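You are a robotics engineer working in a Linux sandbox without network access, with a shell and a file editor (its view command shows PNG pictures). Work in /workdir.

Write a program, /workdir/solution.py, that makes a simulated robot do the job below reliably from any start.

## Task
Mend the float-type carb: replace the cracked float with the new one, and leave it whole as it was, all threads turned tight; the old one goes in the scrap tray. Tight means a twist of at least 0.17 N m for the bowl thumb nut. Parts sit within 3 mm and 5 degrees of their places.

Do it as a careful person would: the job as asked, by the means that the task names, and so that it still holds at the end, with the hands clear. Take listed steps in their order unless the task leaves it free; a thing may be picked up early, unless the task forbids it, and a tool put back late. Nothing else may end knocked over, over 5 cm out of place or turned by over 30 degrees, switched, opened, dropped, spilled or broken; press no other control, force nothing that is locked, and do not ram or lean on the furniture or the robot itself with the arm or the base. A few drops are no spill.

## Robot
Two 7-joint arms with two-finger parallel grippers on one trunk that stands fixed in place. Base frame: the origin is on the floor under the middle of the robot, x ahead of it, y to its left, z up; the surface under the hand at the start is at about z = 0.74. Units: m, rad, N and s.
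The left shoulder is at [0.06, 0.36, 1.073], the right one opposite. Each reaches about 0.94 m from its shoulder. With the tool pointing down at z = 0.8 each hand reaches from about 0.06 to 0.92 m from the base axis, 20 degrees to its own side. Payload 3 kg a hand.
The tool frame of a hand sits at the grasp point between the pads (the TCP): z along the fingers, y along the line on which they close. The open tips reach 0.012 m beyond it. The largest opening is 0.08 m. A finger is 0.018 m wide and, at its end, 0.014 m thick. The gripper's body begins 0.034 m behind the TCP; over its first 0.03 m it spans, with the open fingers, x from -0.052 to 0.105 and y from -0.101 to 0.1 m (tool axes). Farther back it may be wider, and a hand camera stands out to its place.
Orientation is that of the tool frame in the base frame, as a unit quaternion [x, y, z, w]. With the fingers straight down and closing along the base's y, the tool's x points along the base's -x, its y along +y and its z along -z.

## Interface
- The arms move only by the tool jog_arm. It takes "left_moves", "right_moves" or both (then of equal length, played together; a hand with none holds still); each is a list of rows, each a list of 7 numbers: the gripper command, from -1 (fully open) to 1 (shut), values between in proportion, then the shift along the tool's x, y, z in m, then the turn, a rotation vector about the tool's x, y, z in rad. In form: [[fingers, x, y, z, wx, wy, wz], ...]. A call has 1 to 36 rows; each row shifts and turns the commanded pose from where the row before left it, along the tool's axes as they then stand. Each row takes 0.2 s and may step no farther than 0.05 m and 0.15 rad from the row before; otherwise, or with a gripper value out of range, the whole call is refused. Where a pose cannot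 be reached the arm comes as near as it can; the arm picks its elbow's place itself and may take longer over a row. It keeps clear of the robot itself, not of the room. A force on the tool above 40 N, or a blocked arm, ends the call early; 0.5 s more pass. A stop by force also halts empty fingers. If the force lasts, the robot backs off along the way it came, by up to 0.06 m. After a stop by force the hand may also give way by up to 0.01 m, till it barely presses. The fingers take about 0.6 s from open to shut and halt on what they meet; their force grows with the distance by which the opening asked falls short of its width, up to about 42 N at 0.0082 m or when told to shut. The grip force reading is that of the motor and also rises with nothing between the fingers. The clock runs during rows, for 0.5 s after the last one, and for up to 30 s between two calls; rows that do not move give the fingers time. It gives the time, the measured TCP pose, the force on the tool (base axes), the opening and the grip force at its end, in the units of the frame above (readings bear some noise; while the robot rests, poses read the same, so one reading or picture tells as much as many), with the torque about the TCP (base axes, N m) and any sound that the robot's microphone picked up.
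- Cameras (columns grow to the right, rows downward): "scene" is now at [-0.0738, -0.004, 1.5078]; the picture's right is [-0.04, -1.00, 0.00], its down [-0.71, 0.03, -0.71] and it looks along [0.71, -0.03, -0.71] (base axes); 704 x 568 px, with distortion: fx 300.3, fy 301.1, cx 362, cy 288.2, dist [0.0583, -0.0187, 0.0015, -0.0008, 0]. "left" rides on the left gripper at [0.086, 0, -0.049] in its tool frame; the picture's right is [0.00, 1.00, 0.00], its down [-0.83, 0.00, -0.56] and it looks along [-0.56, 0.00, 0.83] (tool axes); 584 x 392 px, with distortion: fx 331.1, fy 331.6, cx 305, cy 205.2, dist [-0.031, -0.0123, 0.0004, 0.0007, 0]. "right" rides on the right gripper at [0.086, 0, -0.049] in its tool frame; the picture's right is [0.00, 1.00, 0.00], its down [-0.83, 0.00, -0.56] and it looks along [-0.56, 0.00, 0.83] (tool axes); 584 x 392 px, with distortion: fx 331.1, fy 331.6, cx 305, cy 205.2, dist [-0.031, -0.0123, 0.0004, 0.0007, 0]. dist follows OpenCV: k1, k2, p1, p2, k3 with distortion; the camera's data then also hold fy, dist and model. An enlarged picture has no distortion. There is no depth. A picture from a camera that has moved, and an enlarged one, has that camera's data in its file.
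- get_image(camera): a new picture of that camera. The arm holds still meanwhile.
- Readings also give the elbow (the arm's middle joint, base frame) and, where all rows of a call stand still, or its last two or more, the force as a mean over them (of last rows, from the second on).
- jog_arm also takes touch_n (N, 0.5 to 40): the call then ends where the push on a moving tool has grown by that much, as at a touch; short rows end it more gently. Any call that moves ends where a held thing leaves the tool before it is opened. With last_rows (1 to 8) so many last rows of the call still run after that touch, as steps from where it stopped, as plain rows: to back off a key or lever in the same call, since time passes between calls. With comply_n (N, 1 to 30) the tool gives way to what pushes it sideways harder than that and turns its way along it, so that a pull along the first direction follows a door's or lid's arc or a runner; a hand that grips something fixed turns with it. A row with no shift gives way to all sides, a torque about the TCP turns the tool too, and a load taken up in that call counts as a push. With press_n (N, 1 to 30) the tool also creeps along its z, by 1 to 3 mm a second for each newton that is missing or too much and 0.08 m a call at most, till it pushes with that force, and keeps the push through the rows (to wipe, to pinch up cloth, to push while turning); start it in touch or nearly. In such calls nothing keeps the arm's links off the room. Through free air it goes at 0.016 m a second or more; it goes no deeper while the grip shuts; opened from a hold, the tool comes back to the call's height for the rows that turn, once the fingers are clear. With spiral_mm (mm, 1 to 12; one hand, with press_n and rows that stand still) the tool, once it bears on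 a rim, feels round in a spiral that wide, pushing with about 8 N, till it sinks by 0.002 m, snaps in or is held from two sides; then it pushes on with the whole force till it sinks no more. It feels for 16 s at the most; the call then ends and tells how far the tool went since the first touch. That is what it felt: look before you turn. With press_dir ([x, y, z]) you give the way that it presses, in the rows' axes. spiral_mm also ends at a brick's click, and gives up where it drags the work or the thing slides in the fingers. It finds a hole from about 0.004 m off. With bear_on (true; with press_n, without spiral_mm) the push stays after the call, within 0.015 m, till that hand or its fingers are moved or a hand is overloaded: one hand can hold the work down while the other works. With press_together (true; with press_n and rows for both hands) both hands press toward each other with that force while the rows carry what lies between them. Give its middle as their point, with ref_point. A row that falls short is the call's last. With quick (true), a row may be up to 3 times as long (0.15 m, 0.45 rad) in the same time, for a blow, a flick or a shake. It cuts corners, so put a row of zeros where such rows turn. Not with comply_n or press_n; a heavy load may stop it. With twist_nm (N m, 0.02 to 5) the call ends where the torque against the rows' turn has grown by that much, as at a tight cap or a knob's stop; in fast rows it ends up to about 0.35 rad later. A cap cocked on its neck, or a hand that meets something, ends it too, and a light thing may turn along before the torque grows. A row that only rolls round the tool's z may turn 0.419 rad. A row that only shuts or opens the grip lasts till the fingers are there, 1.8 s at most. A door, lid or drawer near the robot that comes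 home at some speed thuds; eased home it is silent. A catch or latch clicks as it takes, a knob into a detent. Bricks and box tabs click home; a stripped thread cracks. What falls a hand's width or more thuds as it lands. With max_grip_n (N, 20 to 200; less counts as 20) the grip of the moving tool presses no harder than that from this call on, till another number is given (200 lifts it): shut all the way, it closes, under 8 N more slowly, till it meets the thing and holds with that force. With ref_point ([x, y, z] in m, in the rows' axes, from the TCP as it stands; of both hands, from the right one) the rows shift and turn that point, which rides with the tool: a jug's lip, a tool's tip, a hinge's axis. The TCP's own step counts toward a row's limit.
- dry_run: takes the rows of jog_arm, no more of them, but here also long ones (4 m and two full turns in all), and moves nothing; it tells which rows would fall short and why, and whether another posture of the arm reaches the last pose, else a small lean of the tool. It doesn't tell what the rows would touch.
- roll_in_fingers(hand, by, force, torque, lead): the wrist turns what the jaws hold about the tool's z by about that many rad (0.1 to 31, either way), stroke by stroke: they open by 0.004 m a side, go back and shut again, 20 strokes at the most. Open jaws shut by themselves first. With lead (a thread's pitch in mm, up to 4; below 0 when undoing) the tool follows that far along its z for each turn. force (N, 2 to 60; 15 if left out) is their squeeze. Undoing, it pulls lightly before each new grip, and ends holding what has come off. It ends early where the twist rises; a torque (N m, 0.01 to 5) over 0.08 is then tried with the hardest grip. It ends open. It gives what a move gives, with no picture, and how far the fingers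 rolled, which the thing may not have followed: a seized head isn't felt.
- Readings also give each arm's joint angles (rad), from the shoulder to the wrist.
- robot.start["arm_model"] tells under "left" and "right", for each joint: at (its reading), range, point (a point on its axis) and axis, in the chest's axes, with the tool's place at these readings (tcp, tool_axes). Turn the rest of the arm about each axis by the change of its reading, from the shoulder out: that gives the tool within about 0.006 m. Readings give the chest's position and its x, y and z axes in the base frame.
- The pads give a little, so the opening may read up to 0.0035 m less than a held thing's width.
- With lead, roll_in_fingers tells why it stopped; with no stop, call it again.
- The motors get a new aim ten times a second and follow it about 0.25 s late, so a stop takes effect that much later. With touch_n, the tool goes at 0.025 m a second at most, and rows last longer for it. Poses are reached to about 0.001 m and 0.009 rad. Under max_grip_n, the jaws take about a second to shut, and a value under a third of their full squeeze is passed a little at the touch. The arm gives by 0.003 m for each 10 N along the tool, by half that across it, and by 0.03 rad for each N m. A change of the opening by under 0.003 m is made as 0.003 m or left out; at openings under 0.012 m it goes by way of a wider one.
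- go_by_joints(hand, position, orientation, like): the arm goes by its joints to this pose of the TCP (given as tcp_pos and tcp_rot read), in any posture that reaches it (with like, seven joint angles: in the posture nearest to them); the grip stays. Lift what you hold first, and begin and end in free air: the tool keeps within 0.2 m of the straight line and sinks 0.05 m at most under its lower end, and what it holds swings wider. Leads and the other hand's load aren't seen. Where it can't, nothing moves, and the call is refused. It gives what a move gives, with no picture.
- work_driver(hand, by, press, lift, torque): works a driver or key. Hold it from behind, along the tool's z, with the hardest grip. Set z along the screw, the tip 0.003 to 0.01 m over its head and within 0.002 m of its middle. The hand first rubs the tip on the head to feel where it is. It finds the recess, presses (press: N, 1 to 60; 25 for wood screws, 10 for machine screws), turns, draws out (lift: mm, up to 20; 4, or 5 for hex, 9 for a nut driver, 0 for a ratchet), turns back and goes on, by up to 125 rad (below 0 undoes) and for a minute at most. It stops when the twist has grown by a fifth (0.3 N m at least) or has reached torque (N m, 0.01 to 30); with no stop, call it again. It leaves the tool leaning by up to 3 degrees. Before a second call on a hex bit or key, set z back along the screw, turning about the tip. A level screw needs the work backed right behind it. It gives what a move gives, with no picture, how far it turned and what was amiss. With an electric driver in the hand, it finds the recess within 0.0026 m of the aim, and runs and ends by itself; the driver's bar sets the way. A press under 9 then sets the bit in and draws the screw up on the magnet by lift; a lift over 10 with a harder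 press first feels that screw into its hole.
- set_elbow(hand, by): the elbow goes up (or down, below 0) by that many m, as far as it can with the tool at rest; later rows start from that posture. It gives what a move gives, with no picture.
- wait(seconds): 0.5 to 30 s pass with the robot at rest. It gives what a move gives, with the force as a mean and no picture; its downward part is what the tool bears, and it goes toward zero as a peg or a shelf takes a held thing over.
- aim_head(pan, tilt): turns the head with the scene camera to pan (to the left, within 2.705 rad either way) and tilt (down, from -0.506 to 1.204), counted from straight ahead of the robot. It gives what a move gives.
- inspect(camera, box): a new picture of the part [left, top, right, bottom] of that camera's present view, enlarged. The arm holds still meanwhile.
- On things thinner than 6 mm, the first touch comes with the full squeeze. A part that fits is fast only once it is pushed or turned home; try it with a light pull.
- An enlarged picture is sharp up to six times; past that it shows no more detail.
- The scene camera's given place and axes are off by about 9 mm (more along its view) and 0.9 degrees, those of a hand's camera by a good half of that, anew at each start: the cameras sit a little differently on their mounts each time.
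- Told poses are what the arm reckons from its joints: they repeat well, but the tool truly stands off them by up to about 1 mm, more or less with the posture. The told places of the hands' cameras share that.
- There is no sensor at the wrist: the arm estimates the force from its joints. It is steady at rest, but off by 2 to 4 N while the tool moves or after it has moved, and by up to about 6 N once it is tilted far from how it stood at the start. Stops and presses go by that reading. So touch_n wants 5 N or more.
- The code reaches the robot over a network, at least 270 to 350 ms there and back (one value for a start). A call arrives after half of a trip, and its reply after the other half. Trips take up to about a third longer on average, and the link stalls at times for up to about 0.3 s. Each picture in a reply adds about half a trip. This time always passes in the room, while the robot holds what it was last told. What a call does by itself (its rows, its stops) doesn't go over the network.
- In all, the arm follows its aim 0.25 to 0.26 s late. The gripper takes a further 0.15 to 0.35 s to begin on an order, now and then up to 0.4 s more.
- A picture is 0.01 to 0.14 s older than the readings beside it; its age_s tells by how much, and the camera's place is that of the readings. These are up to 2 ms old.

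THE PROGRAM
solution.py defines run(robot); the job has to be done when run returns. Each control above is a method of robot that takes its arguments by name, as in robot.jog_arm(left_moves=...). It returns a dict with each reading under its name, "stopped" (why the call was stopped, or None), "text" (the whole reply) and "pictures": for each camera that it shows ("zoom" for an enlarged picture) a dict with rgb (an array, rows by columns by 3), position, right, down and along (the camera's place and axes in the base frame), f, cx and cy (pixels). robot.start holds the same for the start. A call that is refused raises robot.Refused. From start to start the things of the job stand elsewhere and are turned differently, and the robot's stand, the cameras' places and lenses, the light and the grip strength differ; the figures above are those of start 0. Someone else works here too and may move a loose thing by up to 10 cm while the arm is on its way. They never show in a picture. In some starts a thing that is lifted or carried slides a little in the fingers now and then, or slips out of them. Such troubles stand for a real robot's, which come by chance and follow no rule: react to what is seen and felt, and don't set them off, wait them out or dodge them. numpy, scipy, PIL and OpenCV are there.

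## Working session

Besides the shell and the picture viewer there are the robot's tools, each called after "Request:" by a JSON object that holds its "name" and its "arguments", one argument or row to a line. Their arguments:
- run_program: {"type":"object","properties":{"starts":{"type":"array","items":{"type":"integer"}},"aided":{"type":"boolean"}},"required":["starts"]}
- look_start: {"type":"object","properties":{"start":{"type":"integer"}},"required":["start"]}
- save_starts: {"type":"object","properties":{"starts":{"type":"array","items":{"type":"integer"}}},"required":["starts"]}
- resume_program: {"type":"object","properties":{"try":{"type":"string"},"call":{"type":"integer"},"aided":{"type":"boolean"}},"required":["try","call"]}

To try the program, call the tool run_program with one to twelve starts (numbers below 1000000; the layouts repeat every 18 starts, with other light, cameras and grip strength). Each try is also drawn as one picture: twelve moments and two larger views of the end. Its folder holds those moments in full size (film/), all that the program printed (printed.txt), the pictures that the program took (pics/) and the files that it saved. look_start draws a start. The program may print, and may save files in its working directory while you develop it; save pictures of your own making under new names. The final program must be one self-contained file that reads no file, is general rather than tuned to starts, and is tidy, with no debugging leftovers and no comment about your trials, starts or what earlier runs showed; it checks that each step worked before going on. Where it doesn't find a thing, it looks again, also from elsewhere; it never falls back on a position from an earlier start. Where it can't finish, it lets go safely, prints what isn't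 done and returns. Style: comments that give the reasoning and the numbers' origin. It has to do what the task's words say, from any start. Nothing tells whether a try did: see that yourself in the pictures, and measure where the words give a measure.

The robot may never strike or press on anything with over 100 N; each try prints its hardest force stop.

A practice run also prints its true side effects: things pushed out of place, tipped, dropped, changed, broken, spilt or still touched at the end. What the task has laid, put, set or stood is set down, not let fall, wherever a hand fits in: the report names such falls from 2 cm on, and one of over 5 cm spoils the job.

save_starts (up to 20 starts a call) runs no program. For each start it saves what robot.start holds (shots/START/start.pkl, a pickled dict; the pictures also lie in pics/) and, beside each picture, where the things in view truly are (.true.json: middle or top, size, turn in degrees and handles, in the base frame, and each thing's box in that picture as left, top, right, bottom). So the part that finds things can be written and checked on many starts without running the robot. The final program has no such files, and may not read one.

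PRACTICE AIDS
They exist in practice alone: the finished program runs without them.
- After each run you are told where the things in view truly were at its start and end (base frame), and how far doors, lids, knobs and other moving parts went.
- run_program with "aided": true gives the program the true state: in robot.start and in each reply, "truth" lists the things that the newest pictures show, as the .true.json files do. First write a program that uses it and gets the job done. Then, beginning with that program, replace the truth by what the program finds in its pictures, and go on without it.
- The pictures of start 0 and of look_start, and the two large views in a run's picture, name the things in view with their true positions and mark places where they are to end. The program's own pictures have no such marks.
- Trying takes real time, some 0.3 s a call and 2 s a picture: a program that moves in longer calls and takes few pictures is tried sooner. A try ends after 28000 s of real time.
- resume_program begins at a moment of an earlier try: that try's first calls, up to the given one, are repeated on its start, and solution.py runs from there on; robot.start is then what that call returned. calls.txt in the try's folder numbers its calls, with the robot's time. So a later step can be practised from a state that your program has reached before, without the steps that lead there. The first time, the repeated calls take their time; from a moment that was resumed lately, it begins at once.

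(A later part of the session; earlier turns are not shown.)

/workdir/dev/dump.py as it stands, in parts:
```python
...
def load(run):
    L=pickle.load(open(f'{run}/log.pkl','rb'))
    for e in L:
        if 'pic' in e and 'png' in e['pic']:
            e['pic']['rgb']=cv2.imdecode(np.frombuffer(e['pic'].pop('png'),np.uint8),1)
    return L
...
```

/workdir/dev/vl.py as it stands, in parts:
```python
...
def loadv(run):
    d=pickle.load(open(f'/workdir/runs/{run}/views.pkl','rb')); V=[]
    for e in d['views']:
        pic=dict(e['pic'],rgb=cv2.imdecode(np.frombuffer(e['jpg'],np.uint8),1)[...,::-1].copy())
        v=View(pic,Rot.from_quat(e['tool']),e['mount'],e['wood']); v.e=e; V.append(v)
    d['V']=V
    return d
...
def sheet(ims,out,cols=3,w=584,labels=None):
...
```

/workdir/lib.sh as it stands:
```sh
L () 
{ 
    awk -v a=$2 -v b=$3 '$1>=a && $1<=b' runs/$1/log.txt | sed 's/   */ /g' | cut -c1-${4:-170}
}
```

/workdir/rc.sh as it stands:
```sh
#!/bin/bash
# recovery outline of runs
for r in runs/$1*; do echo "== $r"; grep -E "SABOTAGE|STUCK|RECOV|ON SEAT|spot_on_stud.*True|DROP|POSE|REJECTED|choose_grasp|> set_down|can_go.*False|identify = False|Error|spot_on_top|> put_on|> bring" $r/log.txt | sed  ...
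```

Request:
{"name": "run_program", "arguments": {
  "starts": [1,2,10,12],
  "aided": true
}}

```text
start 1: the program ran to its end; ended at 1293 s after 733 calls; force stops 0; side effects: none; picture: runs/032_start1/film.png
truly, at the start (base frame, m): new float middle [0.672, -0.096, 0.749], turned 111.0 degrees; float bowl middle [0.67, 0.0, 0.817], turned -90.0 degrees; fiber washer middle [0.67, 0.0, 0.838], turned -90.0 degrees; bowl thumb nut middle [0.67, 0.0, 0.847], turned -90.0 degrees; scrap tray top [0.564, -0.109, 0.744], turned -80.0 degrees; scrap tray middle [0.564, -0.109, 0.754], turned -80.0 degrees; head nut middle [0.59, 0.33, 0.748], turned -90.0 degrees; washer peg middle [0.681, 0.177, 0.754], turned -116.0 degrees; push rod middle [0.773, 0.271, 0.801], turned -90.0 degrees; head nut middle [0.59, 0.38, 0.748], turned -90.0 degrees; rocker arm middle [0.685, 0.295, 0.746], turned -90.0 degrees; push rod middle [0.774, 0.321, 0.801], turned -90.0 degrees; rocker arm middle [0.685, 0.35, 0.746], turned -90.0 degrees; head nut middle [0.59, 0.43, 0.748], turned -90.0 degrees; rocker nut middle [0.65, 0.415, 0.749], turned -90.0 degrees
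truly, at the end (base frame, m): new float middle [0.672, -0.096, 0.749], turned 111.0 degrees; float bowl middle [0.671, 0.001, 0.817], turned -91.0 degrees; fiber washer middle [0.582, -0.025, 0.742], turned -146.0 degrees; bowl thumb nut middle [0.571, 0.065, 0.747], turned -41.0 degrees; scrap tray top [0.564, -0.091, 0.744], turned -78.0 degrees; head nut middle [0.59, 0.48, 0.748], turned -90.0 degrees; head nut middle [0.59, 0.43, 0.748], turned -90.0 degrees; head nut middle [0.59, 0.38, 0.748], turned -90.0 degrees; head nut middle [0.59, 0.33, 0.748], turned -90.0 degrees; rocker nut middle [0.65, 0.47, 0.749], turned -90.0 degrees; rocker nut middle [0.65, 0.415, 0.749], turned -90.0 degrees; blue valve spring middle [0.71, 0.47, 0.752], turned -90.0 degrees; blue valve spring middle [0.71, 0.415, 0.752], turned -90.0 degrees; rocker arm middle [0.685, 0.35, 0.746], turned -90.0 degrees
STUCK the fibre washer could not be brought to the carb
Stopped: scenario over. Not done: thumb nut to the bench, fibre washer to the bench, float bowl to the bench, cracked float to the tray, new float to the carb, float bowl to the carb, fibre washer to the carb, thumb nut to the carb
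t 1293.0 calls 733

start 2: the program ran to its end; ended at 1727 s after 1000 calls; force stops 1, the hardest at 40 N; side effects: none; picture: runs/032_start2/film.png
truly, at the start (base frame, m): new float middle [0.626, -0.032, 0.749], turned 176.0 degrees; float bowl middle [0.72, 0.0, 0.817], turned -90.0 degrees; fiber washer middle [0.72, 0.0, 0.838], turned -90.0 degrees; bowl thumb nut middle [0.72, 0.0, 0.847], turned -90.0 degrees; scrap tray top [0.718, -0.181, 0.744], turned -84.0 degrees; push rod middle [0.823, 0.271, 0.801], turned -90.0 degrees; head nut middle [0.64, 0.33, 0.748], turned -90.0 degrees; push rod middle [0.824, 0.321, 0.801], turned -90.0 degrees; rocker arm middle [0.735, 0.295, 0.746], turned -90.0 degrees; washer peg middle [0.789, 0.117, 0.754], turned -74.0 degrees; head nut middle [0.64, 0.38, 0.748], turned -90.0 degrees; rocker arm middle [0.735, 0.35, 0.746], turned -90.0 degrees; push rod stand middle [0.825, 0.295, 0.758], turned -90.0 degrees; rocker nut middle [0.7, 0.415, 0.749], turned -90.0 degrees; head nut middle [0.64, 0.43, 0.748], turned -90.0 degrees; blue valve spring middle [0.76, 0.415, 0.752], turned -90.0 degrees
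truly, at the end (base frame, m): new float middle [0.625, -0.034, 0.749], turned 175.0 degrees; float bowl middle [0.72, 0.001, 0.817], turned -89.0 degrees; fiber washer middle [0.573, 0.048, 0.742], turned 22.0 degrees; bowl thumb nut middle [0.558, -0.033, 0.747], turned -67.0 degrees; scrap tray top [0.718, -0.181, 0.744], turned -84.0 degrees; head nut middle [0.64, 0.48, 0.748], turned -90.0 degrees; head nut middle [0.64, 0.43, 0.748], turned -90.0 degrees; head nut middle [0.64, 0.38, 0.748], turned -90.0 degrees; head nut middle [0.64, 0.33, 0.748], turned -90.0 degrees; rocker nut middle [0.7, 0.47, 0.749], turned -90.0 degrees; rocker nut middle [0.7, 0.415, 0.749], turned -90.0 degrees
Stopped: scenario over. Not done: thumb nut to the bench, fibre washer to the bench, float bowl to the bench, cracked float to the tray, new float to the carb, float bowl to the carb, fibre washer to the carb, thumb nut to the carb
t 1727.0 calls 1000

start 10: the program ran to its end; ended at 1193 s after 743 calls; force stops 2, the hardest at 50 N; side effects: none; picture: runs/032_start10/film.png
truly, at the start (base frame, m): new float middle [0.549, 0.151, 0.749], turned 35.0 degrees; float bowl middle [0.67, 0.05, 0.817], turned -90.0 degrees; fiber washer middle [0.67, 0.05, 0.838], turned -90.0 degrees; bowl thumb nut middle [0.67, 0.05, 0.847], turned -90.0 degrees; scrap tray top [0.604, -0.067, 0.744], turned -104.0 degrees; head nut middle [0.59, 0.38, 0.748], turned -90.0 degrees; head nut middle [0.59, 0.43, 0.748], turned -90.0 degrees; rocker arm middle [0.685, 0.345, 0.746], turned -90.0 degrees; push rod middle [0.773, 0.321, 0.801], turned -90.0 degrees; push rod middle [0.774, 0.371, 0.801], turned -90.0 degrees; head nut middle [0.59, 0.48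, 0.748], turned -90.0 degrees; rocker arm middle [0.685, 0.4, 0.746], turned -90.0 degrees; rocker nut middle [0.65, 0.465, 0.749], turned -90.0 degrees; washer peg middle [0.656, 0.148, 0.754], turned -58.0 degrees; blue valve spring middle [0.71, 0.465, 0.752], turned -90.0 degrees; head nut middle [0.59, 0.53, 0.748], turned -90.0 degrees
truly, at the end (base frame, m): new float middle [0.549, 0.151, 0.749], turned 35.0 degrees; float bowl middle [0.671, 0.051, 0.817], turned -89.0 degrees; fiber washer middle [0.656, 0.008, 0.748], turned -159.0 degrees; bowl thumb nut middle [0.492, 0.018, 0.747], turned 147.0 degrees; scrap tray top [0.604, -0.067, 0.744], turned -104.0 degrees; head nut middle [0.59, 0.48, 0.748], turned -90.0 degrees; head nut middle [0.59, 0.43, 0.748], turned -90.0 degrees; head nut middle [0.59, 0.53, 0.748], turned -90.0 degrees; head nut middle [0.59, 0.38, 0.748], turned -90.0 degrees; rocker nut middle [0.65, 0.465, 0.749], turned -90.0 degrees; rocker nut middle [0.65, 0.52, 0.749], turned -90.0 degrees; rocker arm middle [0.685, 0.4, 0.746], turned -90.0 degrees; blue valve spring middle [0.71, 0.465, 0.752], turned -90.0 degrees; blue valve spring middle [0.71, 0.52, 0.752], turned -90.0 degrees; rocker arm middle [0.685, 0.345, 0.746], turned -90.0 degrees
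STUCK the fibre washer could not be brought to the carb
Stopped: scenario over. Not done: thumb nut to the bench, fibre washer to the bench, float bowl to the bench, cracked float to the tray, new float to the carb, float bowl to the carb, fibre washer to the carb, thumb nut to the carb
t 1192.5 calls 743

start 12: the program ran to its end; ended at 1670 s after 1044 calls; force stops 2, the hardest at 46 N; side effects: none; picture: runs/032_start12/film.png
truly, at the start (base frame, m): new float middle [0.603, 0.186, 0.749], turned 14.0 degrees; float bowl middle [0.67, 0.0, 0.817], turned -90.0 degrees; fiber washer middle [0.67, 0.0, 0.838], turned -90.0 degrees; bowl thumb nut middle [0.67, 0.0, 0.847], turned -90.0 degrees; scrap tray top [0.664, -0.238, 0.744], turned -76.0 degrees; push rod middle [0.773, 0.271, 0.801], turned -90.0 degrees; push rod middle [0.774, 0.321, 0.801], turned -90.0 degrees; rocker arm middle [0.685, 0.295, 0.746], turned -90.0 degrees; head nut middle [0.59, 0.33, 0.748], turned -90.0 degrees; push rod stand middle [0.775, 0.295, 0.758], turned -90.0 degrees; rocker arm middle [0.685, 0.35, 0.746], turned -90.0 degrees; scrap tray middle [0.664, -0.238, 0.754], turned -76.0 degrees; head nut middle [0.59, 0.38, 0.748], turned -90.0 degrees; washer peg middle [0.611, 0.111, 0.754], turned -102.0 degrees; rocker nut middle [0.65, 0.415, 0.749], turned -90.0 degrees; blue valve spring middle [0.71, 0.415, 0.752], turned -90.0 degrees
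truly, at the end (base frame, m): new float middle [0.603, 0.186, 0.749], turned 14.0 degrees; float bowl middle [0.671, 0.0, 0.817], turned -91.0 degrees; fiber washer middle [0.484, -0.032, 0.742], turned 42.0 degrees; bowl thumb nut middle [0.565, -0.032, 0.747], turned -18.0 degrees; scrap tray top [0.664, -0.238, 0.744], turned -76.0 degrees; head nut middle [0.59, 0.48, 0.748], turned -90.0 degrees; head nut middle [0.59, 0.43, 0.748], turned -90.0 degrees; head nut middle [0.59, 0.38, 0.748], turned -90.0 degrees; head nut middle [0.59, 0.33, 0.748], turned -90.0 degrees; rocker nut middle [0.65, 0.47, 0.749], turned -90.0 degrees; rocker nut middle [0.65, 0.415, 0.749], turned -90.0 degrees; blue valve spring middle [0.71, 0.47, 0.752], turned -90.0 degrees; blue valve spring middle [0.71, 0.415, 0.752], turned -90.0 degrees; rocker arm middle [0.685, 0.35, 0.746], turned -90.0 degrees
Stopped: scenario over. Not done: thumb nut to the bench, fibre washer to the bench, float bowl to the bench, cracked float to the tray, new float to the carb, float bowl to the carb, fibre washer to the carb, thumb nut to the carb
t 1669.7 calls 1044
```

```bash
cd /workdir; sed -i 's/|DROP|POSE|/|DROP|POSE|REJECTED|/' rc.sh; ./rc.sh 032 'SABOT|STUCK|RECOV|POSE|REJ|choose|Error|DROP|ON SEAT' 175 | sed 's/TRUE.*//' > /tmp/o.txt; wc -l /tmp/o.txt; awk '{k=$2$3$4; if ($2=="POSE") {p=$0; next} print}' /tmp/o.txt | cut -c1-100 | head -120
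```

```text
205 /tmp/o.txt
== runs/032_start1
112 < choose_grasp fibre washer True = (right,-0.3491,0) 
128 SABOTAGE fibre washer [-0.0027 0.0014 0.16 ] 0.0
152 < choose_grasp fibre washer True = (right,-0.6981,0) 
167 SABOTAGE fibre washer [-0.0056 -0.0161 0.16 ] 0.0
234 REJECTED fibre washer [ 0.6022 -0.0662 0.7588] [ 1.8 0.32 -0.81] 
278 < choose_grasp fibre washer True = (right,0.3491,0) 
289 SABOTAGE fibre washer [-0.0311 -0.0082 0.16 ] 0.0
353 < choose_grasp fibre washer True = (right,0,0) 
368 SABOTAGE fibre washer [-0.0382 -0.0439 0.16 ] 0.0
376 < choose_grasp fibre washer True = (right,0.1745,-0.35) 
385 < choose_grasp fibre washer True = (right,0.1745,-0.5) 
411 < choose_grasp fibre washer True = (right,1.047,0) 
419 < choose_grasp fibre washer True = (right,1.396,-0.35) 
428 < choose_grasp fibre washer True = (right,2.269,0.87) 
435 < choose_grasp fibre washer True = (right,2.269,0.87) 
442 < choose_grasp fibre washer True = (right,2.269,0.87) 
449 < choose_grasp fibre washer True = (right,2.269,0.87) 
456 < choose_grasp fibre washer True = (right,2.269,0.87) 
467 < choose_grasp fibre washer True = (right,1.396,-0.35) 
474 < choose_grasp fibre washer True = (right,2.443,0.7) 
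481 < choose_grasp fibre washer True = (right,-0.6981,-0.5) 
489 < choose_grasp fibre washer True = (left,-0.6981,-0.5) 
519 < choose_grasp fibre washer True = (left,-0.6981,-0.35) 
535 < choose_grasp fibre washer True = (left,-0.6981,-0.5) 
548 < choose_grasp fibre washer True = (left,-0.6981,-0.35) 
561 < choose_grasp fibre washer True = (left,-0.6981,-0.5) 
574 < choose_grasp fibre washer True = (left,-0.6981,-0.35) 
587 < choose_grasp fibre washer True = (left,-0.6981,-0.5) 
605 < choose_grasp fibre washer True = (left,-1.92,0.35) 
609 STUCK the fibre washer could not be brought to the carb
613 < choose_grasp thumb nut True = (right,0,0) 
625 SABOTAGE thumb nut [-0.0063 -0.0042 0.16 ] 0.0
645 < choose_grasp thumb nut True = (right,0.2817,-0.35) 
661 < choose_grasp thumb nut True = (right,0.2858,-0.35) 
680 < choose_grasp thumb nut True = (right,0,0) 
690 SABOTAGE thumb nut [-0.0108 -0.0588 0.16 ] 0.0
698 < choose_grasp thumb nut True = (right,2.094,-0.5) 
716 < choose_grasp thumb nut True = (right,0,0) 
723 RECOVERED thumb nut
== runs/032_start10
112 < choose_grasp fibre washer True = (right,0,0) 
124 SABOTAGE fibre washer [-0.0086 -0.0139 0.16 ] 0.0
163 REJECTED fibre washer [ 0.5597 -0.0376 0.7691] [-1.79 0.44 -0.77] 
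224 < choose_grasp fibre washer True = (right,1.92,0) 
248 REJECTED fibre washer [ 0.6034 -0.0294 0.7204] [-0.47 -1.9 0.44] 
327 < choose_grasp fibre washer True = (right,1.571,0) 
343 SABOTAGE fibre washer [-0.0148 -0.0416 0.16 ] 0.0
353 < choose_grasp fibre washer True = (right,1.222,-0.5) 
364 < choose_grasp fibre washer True = (right,1.222,-0.5) 
376 < choose_grasp fibre washer True = (right,1.222,-0.5) 
389 < choose_grasp fibre washer True = (right,1.222,-0.5) 
406 < choose_grasp fibre washer True = (right,1.222,-0.5) 
419 < choose_grasp fibre washer True = (right,1.222,-0.5) 
432 < choose_grasp fibre washer True = (right,1.222,-0.5) 
445 < choose_grasp fibre washer True = (right,1.222,-0.5) 
458 < choose_grasp fibre washer True = (right,1.222,-0.5) 
475 < choose_grasp fibre washer True = (right,1.222,-0.5) 
488 < choose_grasp fibre washer True = (right,1.222,-0.5) 
501 < choose_grasp fibre washer True = (right,1.222,-0.5) 
514 < choose_grasp fibre washer True = (right,1.222,-0.5) 
527 < choose_grasp fibre washer True = (right,1.222,-0.5) 
544 < choose_grasp fibre washer True = (right,1.222,-0.5) 
557 < choose_grasp fibre washer True = (right,1.222,-0.5) 
570 < choose_grasp fibre washer True = (right,1.222,-0.5) 
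583 < choose_grasp fibre washer True = (right,1.222,-0.5) 
596 < choose_grasp fibre washer True = (right,1.222,-0.5) 
613 < choose_grasp fibre washer True = (right,1.222,-0.5) 
617 STUCK the fibre washer could not be brought to the carb
625 < choose_grasp thumb nut True = (right,-0.3491,0) 
635 SABOTAGE thumb nut [-0.0003 0. 0.16 ] 0.0
660 < choose_grasp thumb nut True = (right,-0.3491,0) 
670 SABOTAGE thumb nut [-0.0382 0.0114 0.16 ] 0.0
685 < choose_grasp thumb nut True = (right,2.71,0.87) 
707 < choose_grasp thumb nut True = (right,2.709,0.87) 
726 < choose_grasp thumb nut True = (right,-0.3491,0) 
733 RECOVERED thumb nut
== runs/032_start12
112 < choose_grasp fibre washer True = (right,0,0) 
125 SABOTAGE fibre washer [-0.0075 -0.0101 0.16 ] 0.0
141 REJECTED fibre washer [ 0.7158 -0.2378 0.753 ] [-1.81 -0.31 -0.77] 
202 < choose_grasp fibre washer True = (right,-0.7178,-0.5) 
241 REJECTED fibre washer [ 0.7178 -0.2579 0.7668] [-1.73 -0.45 -0.88] 
292 < choose_grasp fibre washer True = (right,0.5307,0) 
315 < choose_grasp fibre washer True = (right,0,0) 
327 SABOTAGE fibre washer [-0.0085 -0.0104 0.16 ] 0.0
343 REJECTED fibre washer [ 0.7143 -0.2379 0.7548] [-1.81 -0.47 -0.7 ] 
357 REJECTED fibre washer [ 0.7206 -0.2596 0.762 ] [-1.74 -0.45 -0.88] 
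408 < choose_grasp fibre washer True = (right,-0.4238,-0.5) 
437 REJECTED fibre washer [ 0.7141 -0.2389 0.7558] [-1.81 -0.47 -0.7 ] 
457 REJECTED fibre washer [ 0.7222 -0.2631 0.7605] [-1.74 -0.45 -0.88] 
513 < choose_grasp fibre washer True = (right,0.4455,-0.35) 
540 < choose_grasp fibre washer True = (right,0,0) 
552 SABOTAGE fibre washer [-0.0149 0.0097 0.16 ] 0.0
586 < choose_grasp fibre washer True = (right,0.1752,0.35) 
603 REJECTED fibre washer [ 0.6508 -0.2899 0.7656] [ 0.41 -1.78 0.81] 
617 REJECTED fibre washer [ 0.7241 -0.2639 0.7572] [-1.74 -0.45 -0.88] 
635 REJECTED fibre washer [ 0.6898 -0.1789 0.7752] [-0.4 1.75 -0.87] 
664 < choose_grasp fibre washer True = (right,-0.5236,0) 
680 SABOTAGE fibre washer [-0.0134 0.0262 0.16 ] 0.0
703 < choose_grasp fibre washer True = (right,0,0) 
722 < choose_grasp fibre washer True = (right,-0.3491,0) 
737 < choose_grasp fibre washer True = (right,0.3491,0) 
754 < choose_grasp fibre washer True = (right,2.967,0) 
776 < choose_grasp fibre washer True = (right,3.316,0) 
797 < choose_grasp fibre washer True = (right,1.571,0) 
814 < choose_grasp fibre washer True = (right,-0.8727,0) 
829 < choose_grasp fibre washer True = (right,2.094,0) 
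845 < choose_grasp fibre washer True = (left,0,0) 
890 < choose_grasp fibre washer True = (right,0,0) 
901 RECOVERED fibre washer
911 < choose_grasp thumb nut True = (right,0,0) 
921 SABOTAGE thumb nut [-0.047 -0.0086 0.16 ] 0.0
940 < choose_grasp thumb nut True = (right,1.242,-0.5) 
967 < choose_grasp thumb nut True = (right,-0.01018,-0.5) 
997 < choose_grasp thumb nut True = (right,0,0) 
1007 SABOTAGE thumb nut [-0.0431 -0.0365 0.16 ] 0.0
1027 < choose_grasp thumb nut True = (right,0,0) 
1034 RECOVERED thumb nut
== runs/032_start2
```

```bash
cd /workdir && . ./lib.sh; L 032_start12 698 740 190 | grep -vE "locate|crossing|> find|> spot|< spot|identify|can_go"; grep -hE "passed its limit" runs/032*/log.txt | sed 's/   */ /g' | cut -c1-150
```

```text
699 1134.9 . r 6 [0.5368 0.0256 1.0014] y-0.01 ax-0.006,0.002 F [-1.2, -1.1, 0.1] Tz 0.09 w 0.0706 
702 1138.0 . r 5 [0.5463 0.0827 0.9556] y-0.00 ax-0.006,0.004 F [-0.8, -1.3, 2.2] Tz 0.22 w 0.0706 
702 1138.0 | right hand out of reach, approached as far as the arm can: row 3 (row 3: joint 1 at its end (1 is at the shoulder); short by 0.024 m and 0.0 rad)
703 1138.0 POSE fibre washer [0.5555 0.0825 0.7414] -> [0.5555 0.0825 0.7423] [0. 0. 1.] TRUE [0.555, 0.083] z[0.74, 0.744] yaw43.0 tilt0
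703 1138.0 > take fibre washer True
703 1138.0 < choose_grasp fibre washer True = (right,0,0) TRUE [0.555, 0.083] z[0.74, 0.744] yaw43.0 tilt0 [0.2s]
704 1140.7 . r 2 [0.5506 0.0813 0.9358] y-0.01 ax-0.004,0.006 F [-1.1, -0.1, 0.6] Tz 0.19 w 0.0325 
704 1140.7 | right hand out of reach, approached as far as the arm can: row 1 (row 1: joint 1 at its end (1 is at the shoulder); short by 0.008 m and 0.0 rad)
706 1145.1 . r 5 {'touch_n': 8} [0.5548 0.0803 0.8581] y-0.01 ax-0.004,0.004 F [-3.5, -0.9, 1.4] Tz 0.14 w 0.0325 
706 1145.1 | right hand out of reach, approached as far as the arm can: row 3 (row 3: joint 1 at its end (1 is at the shoulder); short by 0.022 m and 0.0 rad)
708 1148.2 . r 3 {'touch_n': 8} [0.555 0.0804 0.8125] y-0.01 ax-0.004,0.006 F [-0.3, 1.2, 1.3] Tz 0.13 w 0.0325 
708 1148.2 | right hand out of reach, approached as far as the arm can: row 2 (row 2: joint 1, 2 at its end (1 is at the shoulder); short by 0.023 m and 0.0 rad)
709 1150.2 . r 6 {'touch_n': 6} [0.5544 0.0807 0.8065] y0.01 ax0.004,0.008 F [-0.4, -1.1, 0.4] Tz 0.08 w 0.0325 
710 1151.4 . r 2 [0.5543 0.0808 0.8076] y0.00 ax0.004,0.008 F [-0.8, -0.6, 0.7] Tz 0.1 w 0.0325 
711 1153.2 . r 2 {'max_grip_n': 42} [0.5543 0.0808 0.8077] y0.00 ax0.004,0.008 F [-0.9, -0.6, 0.7] Tz 0.1 w 0.0 
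712 1154.8 . r 2 [0.5543 0.0808 0.8077] y0.00 ax0.004,0.008 F [-0.7, -0.4, 0.6] Tz 0.11 w 0.033 
712 1154.8 < take = False 
713 1156.4 . r 3 [0.5567 0.0785 0.8894] y-0.01 ax-0.002,0.008 F [-2.2, -0.6, 1.2] Tz 0.02 w 0.033 
713 1156.4 | right hand out of reach, approached as far as the arm can: row 3 (row 3: joint 1 at its end (1 is at the shoulder); short by 0.011 m and 0.0 rad)
714 1157.4 . r 1 [0.5566 0.0787 0.8911] y-0.01 ax-0.002,0.008 F [-1.8, -0.3, 1.2] Tz -0.05 w 0.033 
714 1157.4 | right hand out of reach, approached as far as the arm can: row 1 (row 1: joint 1 at its end (1 is at the shoulder); short by 0.01 m and 0.0 rad)
717 1160.1 . r 1 [0.5574 0.0779 0.8955] y-0.01 ax-0.002,-0.002 F [-2.2, 0.6, 0.3] Tz -0.03 w 0.033 
717 1160.1 | right hand out of reach, approached as far as the arm can: row 1 (row 1: joint 1 at its end (1 is at the shoulder); short by 0.005 m and 0.0 rad)
718 1161.1 . r 2 [0.5574 0.0778 0.8955] y-0.01 ax-0.002,-0.002 F [-2.2, 0.5, 0.6] Tz -0.03 w 0.033 
718 1161.1 | right hand out of reach, approached as far as the arm can: row 1 (row 1: joint 1 at its end (1 is at the shoulder); short by 0.038 m and 0.0 rad)
720 1163.0 . r 1 [0.5577 0.0776 0.9007] y-0.01 ax-0.002,-0.002 F [-2.5, 0.1, -1.1] Tz -0.04 w 0.033 
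721 1164.3 . r 2 [0.5542 0.0133 0.9008] y-0.01 ax0.000,0.002 F [-2.5, -0.6, 1.5] Tz 0.01 w 0.033 
722 1164.3 POSE fibre washer [0.5547 0.0827 0.7431] -> [0.5547 0.0827 0.7423] [0. 0. 1.] TRUE [0.555, 0.083] z[0.74, 0.744] yaw43.0 tilt0
722 1164.3 > take fibre washer True
722 1164.3 < choose_grasp fibre washer True = (right,-0.3491,0) TRUE [0.555, 0.083] z[0.74, 0.744] yaw43.0 tilt0 [0.2s]
723 1167.2 . r 3 [0.5542 0.0801 0.9008] y-0.35 ax0.003,0.006 F [0.0, -2.0, -0.2] Tz 0.08 w 0.033 
725 1168.7 . r 4 {'touch_n': 8} [0.5542 0.0798 0.9007] y-0.35 ax0.001,0.006 F [0.0, -2.1, -0.1] Tz 0.07 w 0.033 
725 1168.7 | right hand out of reach, approached as far as the arm can: row 1 (row 1: joint 1 at its end (1 is at the shoulder); short by 0.033 m and 0.0 rad)
727 1172.0 . r 4 {'touch_n': 8} [0.5561 0.0796 0.8518] y-0.36 ax0.001,0.006 F [-2.7, -2.2, 1.0] Tz 0.18 w 0.033 
727 1172.0 | right hand out of reach, approached as far as the arm can: row 2 (row 2: joint 1 at its end (1 is at the shoulder); short by 0.024 m and 0.0 rad)
728 1174.0 . r 6 {'touch_n': 6} [0.5556 0.0794 0.8457] y-0.35 ax0.001,0.004 F [-2.2, -1.7, 0.5] Tz 0.19 w 0.033 
729 1175.2 . r 2 [0.5558 0.0796 0.8468] y-0.35 ax0.001,0.004 F [-1.4, -1.4, 0.5] Tz 0.13 w 0.033 
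730 1176.8 . r 2 {'max_grip_n': 42} [0.5557 0.0796 0.8468] y-0.35 ax0.001,0.004 F [-1.3, -1.3, 0.5] Tz 0.13 w 0.0 
731 1178.6 . r 2 [0.5557 0.0796 0.8468] y-0.35 ax0.001,0.004 F [-1.3, -1.3, 0.3] Tz 0.14 w 0.033 
731 1178.6 < take = False 
732 1180.0 . r 2 [0.5559 0.0795 0.9 ] y-0.35 ax0.001,0.004 F [-1.5, 0.4, -0.2] Tz 0.12 w 0.033 
733 1182.0 . r 3 [0.5567 0.0795 0.9006] y-0.24 ax0.001,0.006 F [-2.5, -0.2, -1.0] Tz 0.1 w 0.033 
733 1182.0 | right hand out of reach, approached as far as the arm can: row 2 (row 2: joint 1 at its end (1 is at the shoulder); short by 0.002 m and 0.122 rad)
736 1184.8 . r 2 [0.5542 0.0137 0.8998] y0.00 ax0.004,0.008 F [-1.2, 0.5, 1.0] Tz 0.05 w 0.033 
737 1184.8 POSE fibre washer [0.5554 0.0826 0.7421] -> [0.5554 0.0826 0.7423] [0. 0. 1.] TRUE [0.555, 0.083] z[0.74, 0.744] yaw43.0 tilt0
737 1184.8 > take fibre washer True
737 1184.8 < choose_grasp fibre washer True = (right,0.3491,0) TRUE [0.555, 0.083] z[0.74, 0.744] yaw43.0 tilt0 [0.2s]
738 1187.5 . r 3 [0.5561 0.0795 0.9001] y0.35 ax0.005,0.007 F [-2.6, -0.6, -0.8] Tz 0.06 w 0.033 
740 1189.0 . r 4 {'touch_n': 8} [0.5563 0.0792 0.9003] y0.34 ax0.005,0.007 F [-2.1, -0.7, -0.7] Tz 0.07 w 0.033 
740 1189.0 | right hand out of reach, approached as far as the arm can: row 1 (row 1: joint 1 at its end (1 is at the shoulder); short by 0.033 m and 0.0 rad)
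233 398.9 . r 2 {'max_grip_n': 42} [0.6729 0.0413 0.8518] y1.90 ax0.016,0.008 F [-0.2, 1.2, 0.5] Tz -0.14 w 0.013 STOP in row 1 (right hand): the forc
409 662.9 . r 4 {'touch_n': 8} [0.656 0.0093 0.7866] y1.22 ax0.159,0.447 F [-0.8, -0.3, 1.2] Tz 0.29 w 0.0328 STOP in row 4 (right hand): the force on
211 366.9 . r 2 {'max_grip_n': 42} [0.6677 0.0009 0.8555] y-0.71 ax0.366,-0.307 F [1.2, 3.5, 4.8] Tz 0.09 w 0.009 STOP in row 1 (right hand): the forc
421 707.0 . r 2 {'max_grip_n': 42} [0.6612 0.0008 0.8518] y-0.41 ax0.445,-0.201 F [-0.5, -0.3, 0.5] Tz 0.12 w 0.0231 STOP in row 1 (right hand): the f
235 423.0 . r 2 [0.574 0.0509 0.7527] y-0.00 ax-0.002,0.000 F [0.0, 0.9, 0.6] Tz 0.04 w 0.0324 STOP in row 2 (right hand): the force on the tool passe
```

```bash
cd /workdir && python - <<'EOF'
import pickle,numpy as np
np.set_printoptions(precision=3,suppress=True,linewidth=200)
s=pickle.load(open('shots/0/start.pkl','rb'))
for h in ('left','right'):
    m=s['arm_model'][h]
    print(h,{k:np.array(v) for k,v in m.items()})
EOF
for r in runs/02[2-9]* runs/03*; do n=$(grep -c "out of reach, appr" $r/log.txt); [ $n -gt 0 ] && echo $r $n $(grep "out of reach, appr" $r/log.txt | sed 's/.*(row [0-9]*: //; s/; short.*//; s/ (1 is at the shoulder)//' | sort | uniq -c | sort -rn | head -3 | tr -s ' ' | tr '\n' ';'); done; tail -5 runs/032_start12/calls.txt | cut -c1-200
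```

```text
left {'at': array([ 0.073, -0.057,  0.019,  2.144,  0.001,  1.054,  0.091]), 'range': array([[-2.862,  2.862],
       [-1.728,  1.728],
       [-2.862,  2.862],
       [ 0.105,  3.037],
       [-2.862,  2.862],
       [-0.576,  3.124],
       [-3.648,  2.077]]), 'point': array([[0.06 , 0.36 , 0.   ],
       [0.06 , 0.36 , 0.   ],
       [0.042, 0.361, 0.316],
       [0.124, 0.354, 0.32 ],
       [0.497, 0.319, 0.202],
       [0.497, 0.319, 0.202],
       [0.585, 0.311, 0.095]]), 'axis': array([[ 0.   ,  0.   , -1.   ],
       [ 0.073,  0.997,  0.   ],
       [ 0.056, -0.004, -0.998],
       [ 0.092,  0.996,  0.001],
       [-0.866,  0.079,  0.494],
       [ 0.092,  0.996,  0.   ],
       [-0.   , -0.   ,  1.   ]]), 'slides': array([False, False, False, False, False, False, False]), 'tcp': array([ 0.585,  0.311, -0.005]), 'tool_axes': array([[-1.   ,  0.001, -0.   ],
       [ 0.001,  1.   ,  0.   ],
       [ 0.   ,  0.   , -1.   ]])}
right {'at': array([ 0.087, -0.081,  0.079,  2.271,  0.007,  0.95 ,  0.163]), 'range': array([[-2.862,  2.862],
       [-1.728,  1.728],
       [-2.862,  2.862],
       [ 0.105,  3.037],
       [-2.862,  2.862],
       [-0.576,  3.124],
       [-3.648,  2.077]]), 'point': array([[ 0.06 , -0.36 ,  0.   ],
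       [ 0.06 , -0.36 ,  0.   ],
       [ 0.035, -0.362,  0.315],
       [ 0.116, -0.349,  0.322],
       [ 0.471, -0.29 ,  0.166],
       [ 0.471, -0.29 ,  0.166],
       [ 0.558, -0.276,  0.059]]), 'axis': array([[ 0.   ,  0.   ,  1.   ],
       [-0.087,  0.996,  0.   ],
       [-0.081, -0.007,  0.997],
       [-0.166,  0.986, -0.006],
       [ 0.803,  0.131, -0.581],
       [-0.162,  0.987, -0.001],
       [ 0.001, -0.001, -1.   ]]), 'slides': array([False, False, False, False, False, False, False]), 'tcp': array([ 0.558, -0.276, -0.041]), 'tool_axes': array([[-1.   ,  0.001, -0.001],
       [ 0.001,  1.   , -0.001],
       [ 0.001, -0.001, -1.   ]])}
runs/027_start3 4 4 the arm is stretched;
runs/027_start4 2 2 the arm is stretched;
runs/028_start2 3 3 the arm is stretched;
runs/030_start111 2 2 the arm is stretched;
runs/032_start12 51 38 joint 1 at its end; 9 joint 1, 2 at its end; 4 joint 1, 7 at its end;
1040 1661.0 s jog_arm
1041 1662.6 s jog_arm
1042 1664.2 s jog_arm
1043 1666.4 s jog_arm
1044 1669.7 s jog_armgrep: runs/023_start17/log.txt: No such file or directory
bash: [: -gt: unary operator expected
grep: runs/024_start0/log.txt: No such file or directory
bash: [: -gt: unary operator expected
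```

```bash
cd /workdir && . ./lib.sh; L 032_start1 374 446 200 | grep -vE "crossing|> find|> spot|< spot|identify|can_go|<61>|stereo" | sed 's/ \[[0-9].[0-9]s\]//; s/Tz [-0-9.]* //; s/(0.003,0.003,1e-05)//; s/ ax[-0-9.,]* / /' | cut -c1-175 | head -70
```

```text
374 624.7 . r 3 [0.5874 0.03 0.9001] y0.00 F [-1.0, -1.9, -2.3] w 0.0696 
375 624.7 POSE fibre washer [ 0.5866 -0.0396 0.7423] -> [ 0.5866 -0.0396 0.7425] [0. 0. 1.] TRUE [0.586, -0.04] z[0.74, 0.744] yaw-152.0 tilt0
375 624.7 > take fibre washer True
376 624.7 < choose_grasp fibre washer True = (right,0.1745,-0.35) TRUE [0.586, -0.04] z[0.74, 0.744] yaw-152.0 tilt0
377 628.1 . r 4 [ 0.5867 -0.0391 0.9003] y0.17 F [-2.0, -2.0, -1.1] w 0.0326 
378 628.1 < locate v146 fibre washer (([ 0.5866 -0.0396 0.7405],[0. 0. 1.])) 0.012  = S([ 0.5867 -0.0399 0.7405] ax=[0. 0. 1.] e=0.87 c=1.00) TRUE [0.586, -0.04] z[0.74, 0.744
379 634.7 . r 4 {'touch_n': 8} [ 0.5858 -0.0392 0.7827] y0.17 F [-2.7, -1.5, 1.4] w 0.0326 STOP in row 4 (right hand): the force on the tool changed by as much as was asked; t
380 636.1 . r 1 {'touch_n': 8} [ 0.5861 -0.0396 0.7827] y0.17 F [-3.7, -0.9, 0.2] w 0.0326 STOP in row 1 (right hand): the force on the tool changed by as much as was asked; t
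380 636.1 < take = False 
381 637.6 . r 3 [ 0.5866 -0.04 0.8996] y0.17 F [-2.5, -1.6, -0.8] w 0.0326 
382 639.2 . r 4 [ 0.5857 -0.0392 0.9014] y0.00 F [-2.1, -0.9, -2.3] w 0.0326 
383 639.2 > take fibre washer True
385 639.2 < choose_grasp fibre washer True = (right,0.1745,-0.5) TRUE [0.586, -0.04] z[0.74, 0.744] yaw-152.0 tilt0
386 642.9 . r 5 [ 0.5868 -0.0403 0.9001] y0.18 F [-1.7, 0.0, 0.0] w 0.0326 
387 642.9 < locate v148 fibre washer (([ 0.5864 -0.0398 0.7405],[0. 0. 1.])) 0.012  = S([ 0.5865 -0.0398 0.7405] ax=[0. 0. 1.] e=0.86 c=1.00) TRUE [0.586, -0.04] z[0.74, 0.744
388 649.8 . r 4 {'touch_n': 8} [ 0.5867 -0.0411 0.7741] y0.18 F [-4.3, -0.9, -0.9] w 0.0326 STOP in row 4 (right hand): the force on the tool changed by as much as was asked; 
389 650.9 . r 1 {'touch_n': 8} [ 0.587 -0.0399 0.7727] y0.18 F [-3.0, -2.4, -0.9] w 0.0326 
390 650.9 < locate v149 fibre washer (([ 0.5865 -0.0398 0.7405],[0. 0. 1.])) 0.012  = S([ 0.5857 -0.04 0.7405] ax=[ 0. -0. 1.] e=0.72 c=1.00) TRUE [0.586, -0.04] z[0.74, 0.744
391 653.0 . r 1 {'touch_n': 8} [ 0.5868 -0.0396 0.7592] y0.18 F [-2.7, -0.4, 2.6] w 0.0326 
392 654.7 . r 6 {'touch_n': 6} [ 0.5863 -0.0401 0.759 ] y0.18 F [-3.9, -0.9, 1.7] w 0.0326 STOP in row 4 (right hand): the force on the tool changed by as much as was asked; t
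393 656.0 . r 2 [ 0.5866 -0.04 0.7595] y0.18 F [-3.5, -1.3, -1.0] w 0.0326 
394 657.2 . r 2 [ 0.587 -0.0399 0.76 ] y0.18 F [-2.4, -2.0, 1.0] w 0.0326 
395 658.6 . r 2 [ 0.5871 -0.04 0.76 ] y0.18 F [-2.2, -1.2, 0.6] w 0.0326 
396 659.8 . r 2 [ 0.5862 -0.0399 0.76 ] y0.18 F [-3.5, 0.4, -0.5] w 0.0326 
397 661.5 . r 2 {'max_grip_n': 42} [ 0.586 -0.0398 0.7596] y0.18 F [-3.3, -0.5, -0.2] w 0.0029 
398 663.1 . r 2 [ 0.586 -0.0398 0.7596] y0.18 F [-3.1, -0.6, -0.5] w 0.0329 
398 663.1 < take = False 
399 664.8 . r 4 [ 0.586 -0.0401 0.8997] y0.18 F [-3.5, -1.5, -1.8] w 0.0329 
400 666.7 . r 5 [ 0.5868 -0.0397 0.9016] y0.00 F [-1.0, -0.1, -1.3] w 0.0329 
403 669.9 . r 2 [ 0.5835 -0.1098 0.9007] y0.00 F [-1.1, 0.0, -2.8] w 0.0329 
405 672.5 . r 4 [0.5852 0.0293 0.9001] y-0.00 F [-0.6, -1.7, -2.0] w 0.0329 
407 675.4 . r 5 [ 0.466 -0.0398 0.9999] y0.00 F [-0.8, -0.9, -2.6] w 0.0329 
410 679.1 . r 5 [0.5825 0.0423 0.9007] y0.00 F [-0.7, -0.8, 0.0] w 0.0329 
411 679.1 POSE fibre washer [ 0.5832 -0.028 0.7422] -> [ 0.5832 -0.028 0.7425] [0. 0. 1.] TRUE [0.583, -0.028] z[0.74, 0.744] yaw-144.0 tilt0
411 679.1 > take fibre washer True
411 679.1 < choose_grasp fibre washer True = (right,1.047,0) TRUE [0.583, -0.028] z[0.74, 0.744] yaw-144.0 tilt0
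412 682.6 . r 8 [ 0.5837 -0.0275 0.9001] y1.05 F [0.2, -1.5, -1.5] w 0.0329 
413 682.6 < locate v157 fibre washer (([ 0.5832 -0.028 0.7405],[0. 0. 1.])) 0.012  = S([ 0.5827 -0.0279 0.7405] ax=[0. 0. 1.] e=0.60 c=1.00) TRUE [0.583, -0.028] z[0.74, 0.744
414 689.4 . r 4 {'touch_n': 8} [ 0.5823 -0.0264 0.7802] y1.04 F [-1.6, -1.2, -0.6] w 0.0329 STOP in row 4 (right hand): the force on the tool changed by as much as was asked; 
415 690.8 . r 1 {'touch_n': 8} [ 0.5826 -0.0269 0.7802] y1.04 F [-1.0, -2.0, -0.6] w 0.0329 STOP in row 1 (right hand): the force on the tool changed by as much as was asked; 
415 690.8 < take = False 
416 692.6 . r 4 [ 0.5826 -0.0283 0.9002] y1.05 F [-1.3, -1.7, -0.5] w 0.0329 
417 695.0 . r 8 [ 0.5824 -0.0279 0.9004] y-0.00 F [-2.3, -0.1, -0.1] w 0.0329 
418 695.0 > take fibre washer True
419 695.0 < choose_grasp fibre washer True = (right,1.396,-0.35) TRUE [0.583, -0.028] z[0.74, 0.744] yaw-144.0 tilt0
420 699.9 . r 13 [ 0.5822 -0.0275 0.9004] y1.41 F [-0.1, -2.5, -1.6] w 0.0329 
421 699.9 < locate v159 fibre washer (([ 0.5827 -0.0285 0.7405],[0. 0. 1.])) 0.012  = None TRUE [0.583, -0.028] z[0.74, 0.744] yaw-144.0 tilt0
421 699.9 < take = False 
422 704.2 . r 13 [ 0.5833 -0.0287 0.9008] y-0.01 F [0.2, -2.0, -2.6] w 0.0329 
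423 704.2 > take fibre washer True
424 706.5 . r 3 [ 0.5425 -0.0091 0.9795] y-0.01 F [-1.1, -1.3, -3.1] w 0.0329 
426 708.2 . r 1 [ 0.5434 -0.0473 0.9813] y-0.00 F [-2.0, 1.8, -0.7] w 0.0329 
428 708.2 < choose_grasp fibre washer True = (right,2.269,0.87) TRUE [0.583, -0.028] z[0.74, 0.744] yaw-144.0 tilt0
429 715.0 . r 22 [ 0.5829 -0.0283 0.9005] y2.27 F [-3.3, -1.2, -2.7] w 0.0329 
430 721.1 . r 4 {'touch_n': 8} [ 0.5834 -0.0275 0.7826] y2.27 F [-3.6, -0.7, -0.5] w 0.0329 STOP in row 4 (right hand): the force on the tool changed by as much as was asked; 
431 722.5 . r 1 {'touch_n': 8} [ 0.5842 -0.0279 0.7825] y2.27 F [-3.6, -1.0, -0.6] w 0.0329 STOP in row 1 (right hand): the force on the tool changed by as much as was asked; 
431 722.5 < take = False 
432 724.0 . r 3 [ 0.5825 -0.0288 0.9001] y2.27 F [-1.7, -1.5, -3.4] w 0.0329 
433 729.4 . r 22 [ 0.5836 -0.0292 0.9004] y-0.00 F [-0.8, -1.8, -2.9] w 0.0329 
434 729.4 > take fibre washer True
435 729.4 < choose_grasp fibre washer True = (right,2.269,0.87) TRUE [0.583, -0.028] z[0.74, 0.744] yaw-144.0 tilt0
436 736.1 . r 22 [ 0.5822 -0.0283 0.9009] y2.27 F [-3.0, -1.0, -2.2] w 0.0329 
437 742.2 . r 4 {'touch_n': 8} [ 0.5843 -0.0287 0.7824] y2.27 F [-4.1, -0.6, 0.0] w 0.0329 STOP in row 4 (right hand): the force on the tool changed by as much as was asked; t
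438 743.6 . r 1 {'touch_n': 8} [ 0.5838 -0.0282 0.7825] y2.27 F [-2.8, -0.4, -0.1] w 0.0329 STOP in row 1 (right hand): the force on the tool changed by as much as was asked; 
438 743.6 < take = False 
439 745.1 . r 3 [ 0.5834 -0.0293 0.8999] y2.26 F [-1.7, -1.2, -3.0] w 0.0329 
440 750.4 . r 22 [ 0.5839 -0.028 0.9006] y0.00 F [-2.8, -1.9, -3.7] w 0.0329 
441 750.4 > take fibre washer True
442 750.4 < choose_grasp fibre washer True = (right,2.269,0.87) TRUE [0.583, -0.028] z[0.74, 0.744] yaw-144.0 tilt0
443 757.0 . r 22 [ 0.5834 -0.0282 0.9005] y2.27 F [-4.1, -1.5, -2.5] w 0.0329 
```

```bash
cd /workdir/dev && python - <<'EOF'
from vl import *
ims=[];lab=[]
for run,calls in (('032_start1',(372,378,387,430,437)),('032_start10',(347,355,357))):
    d=loadv(run); V=d['V']
    for c in calls:
        i=min(range(len(V)),key=lambda i:abs(V[i].e['call']-c)); ims.append(V[i].picture['rgb']); lab.append(f"{run[-2:]} v{i} c{V[i].e['call']}")
sheet(ims,'/workdir/pics/s.png',4,350,lab)
EOF
```

```text
(no output)
```

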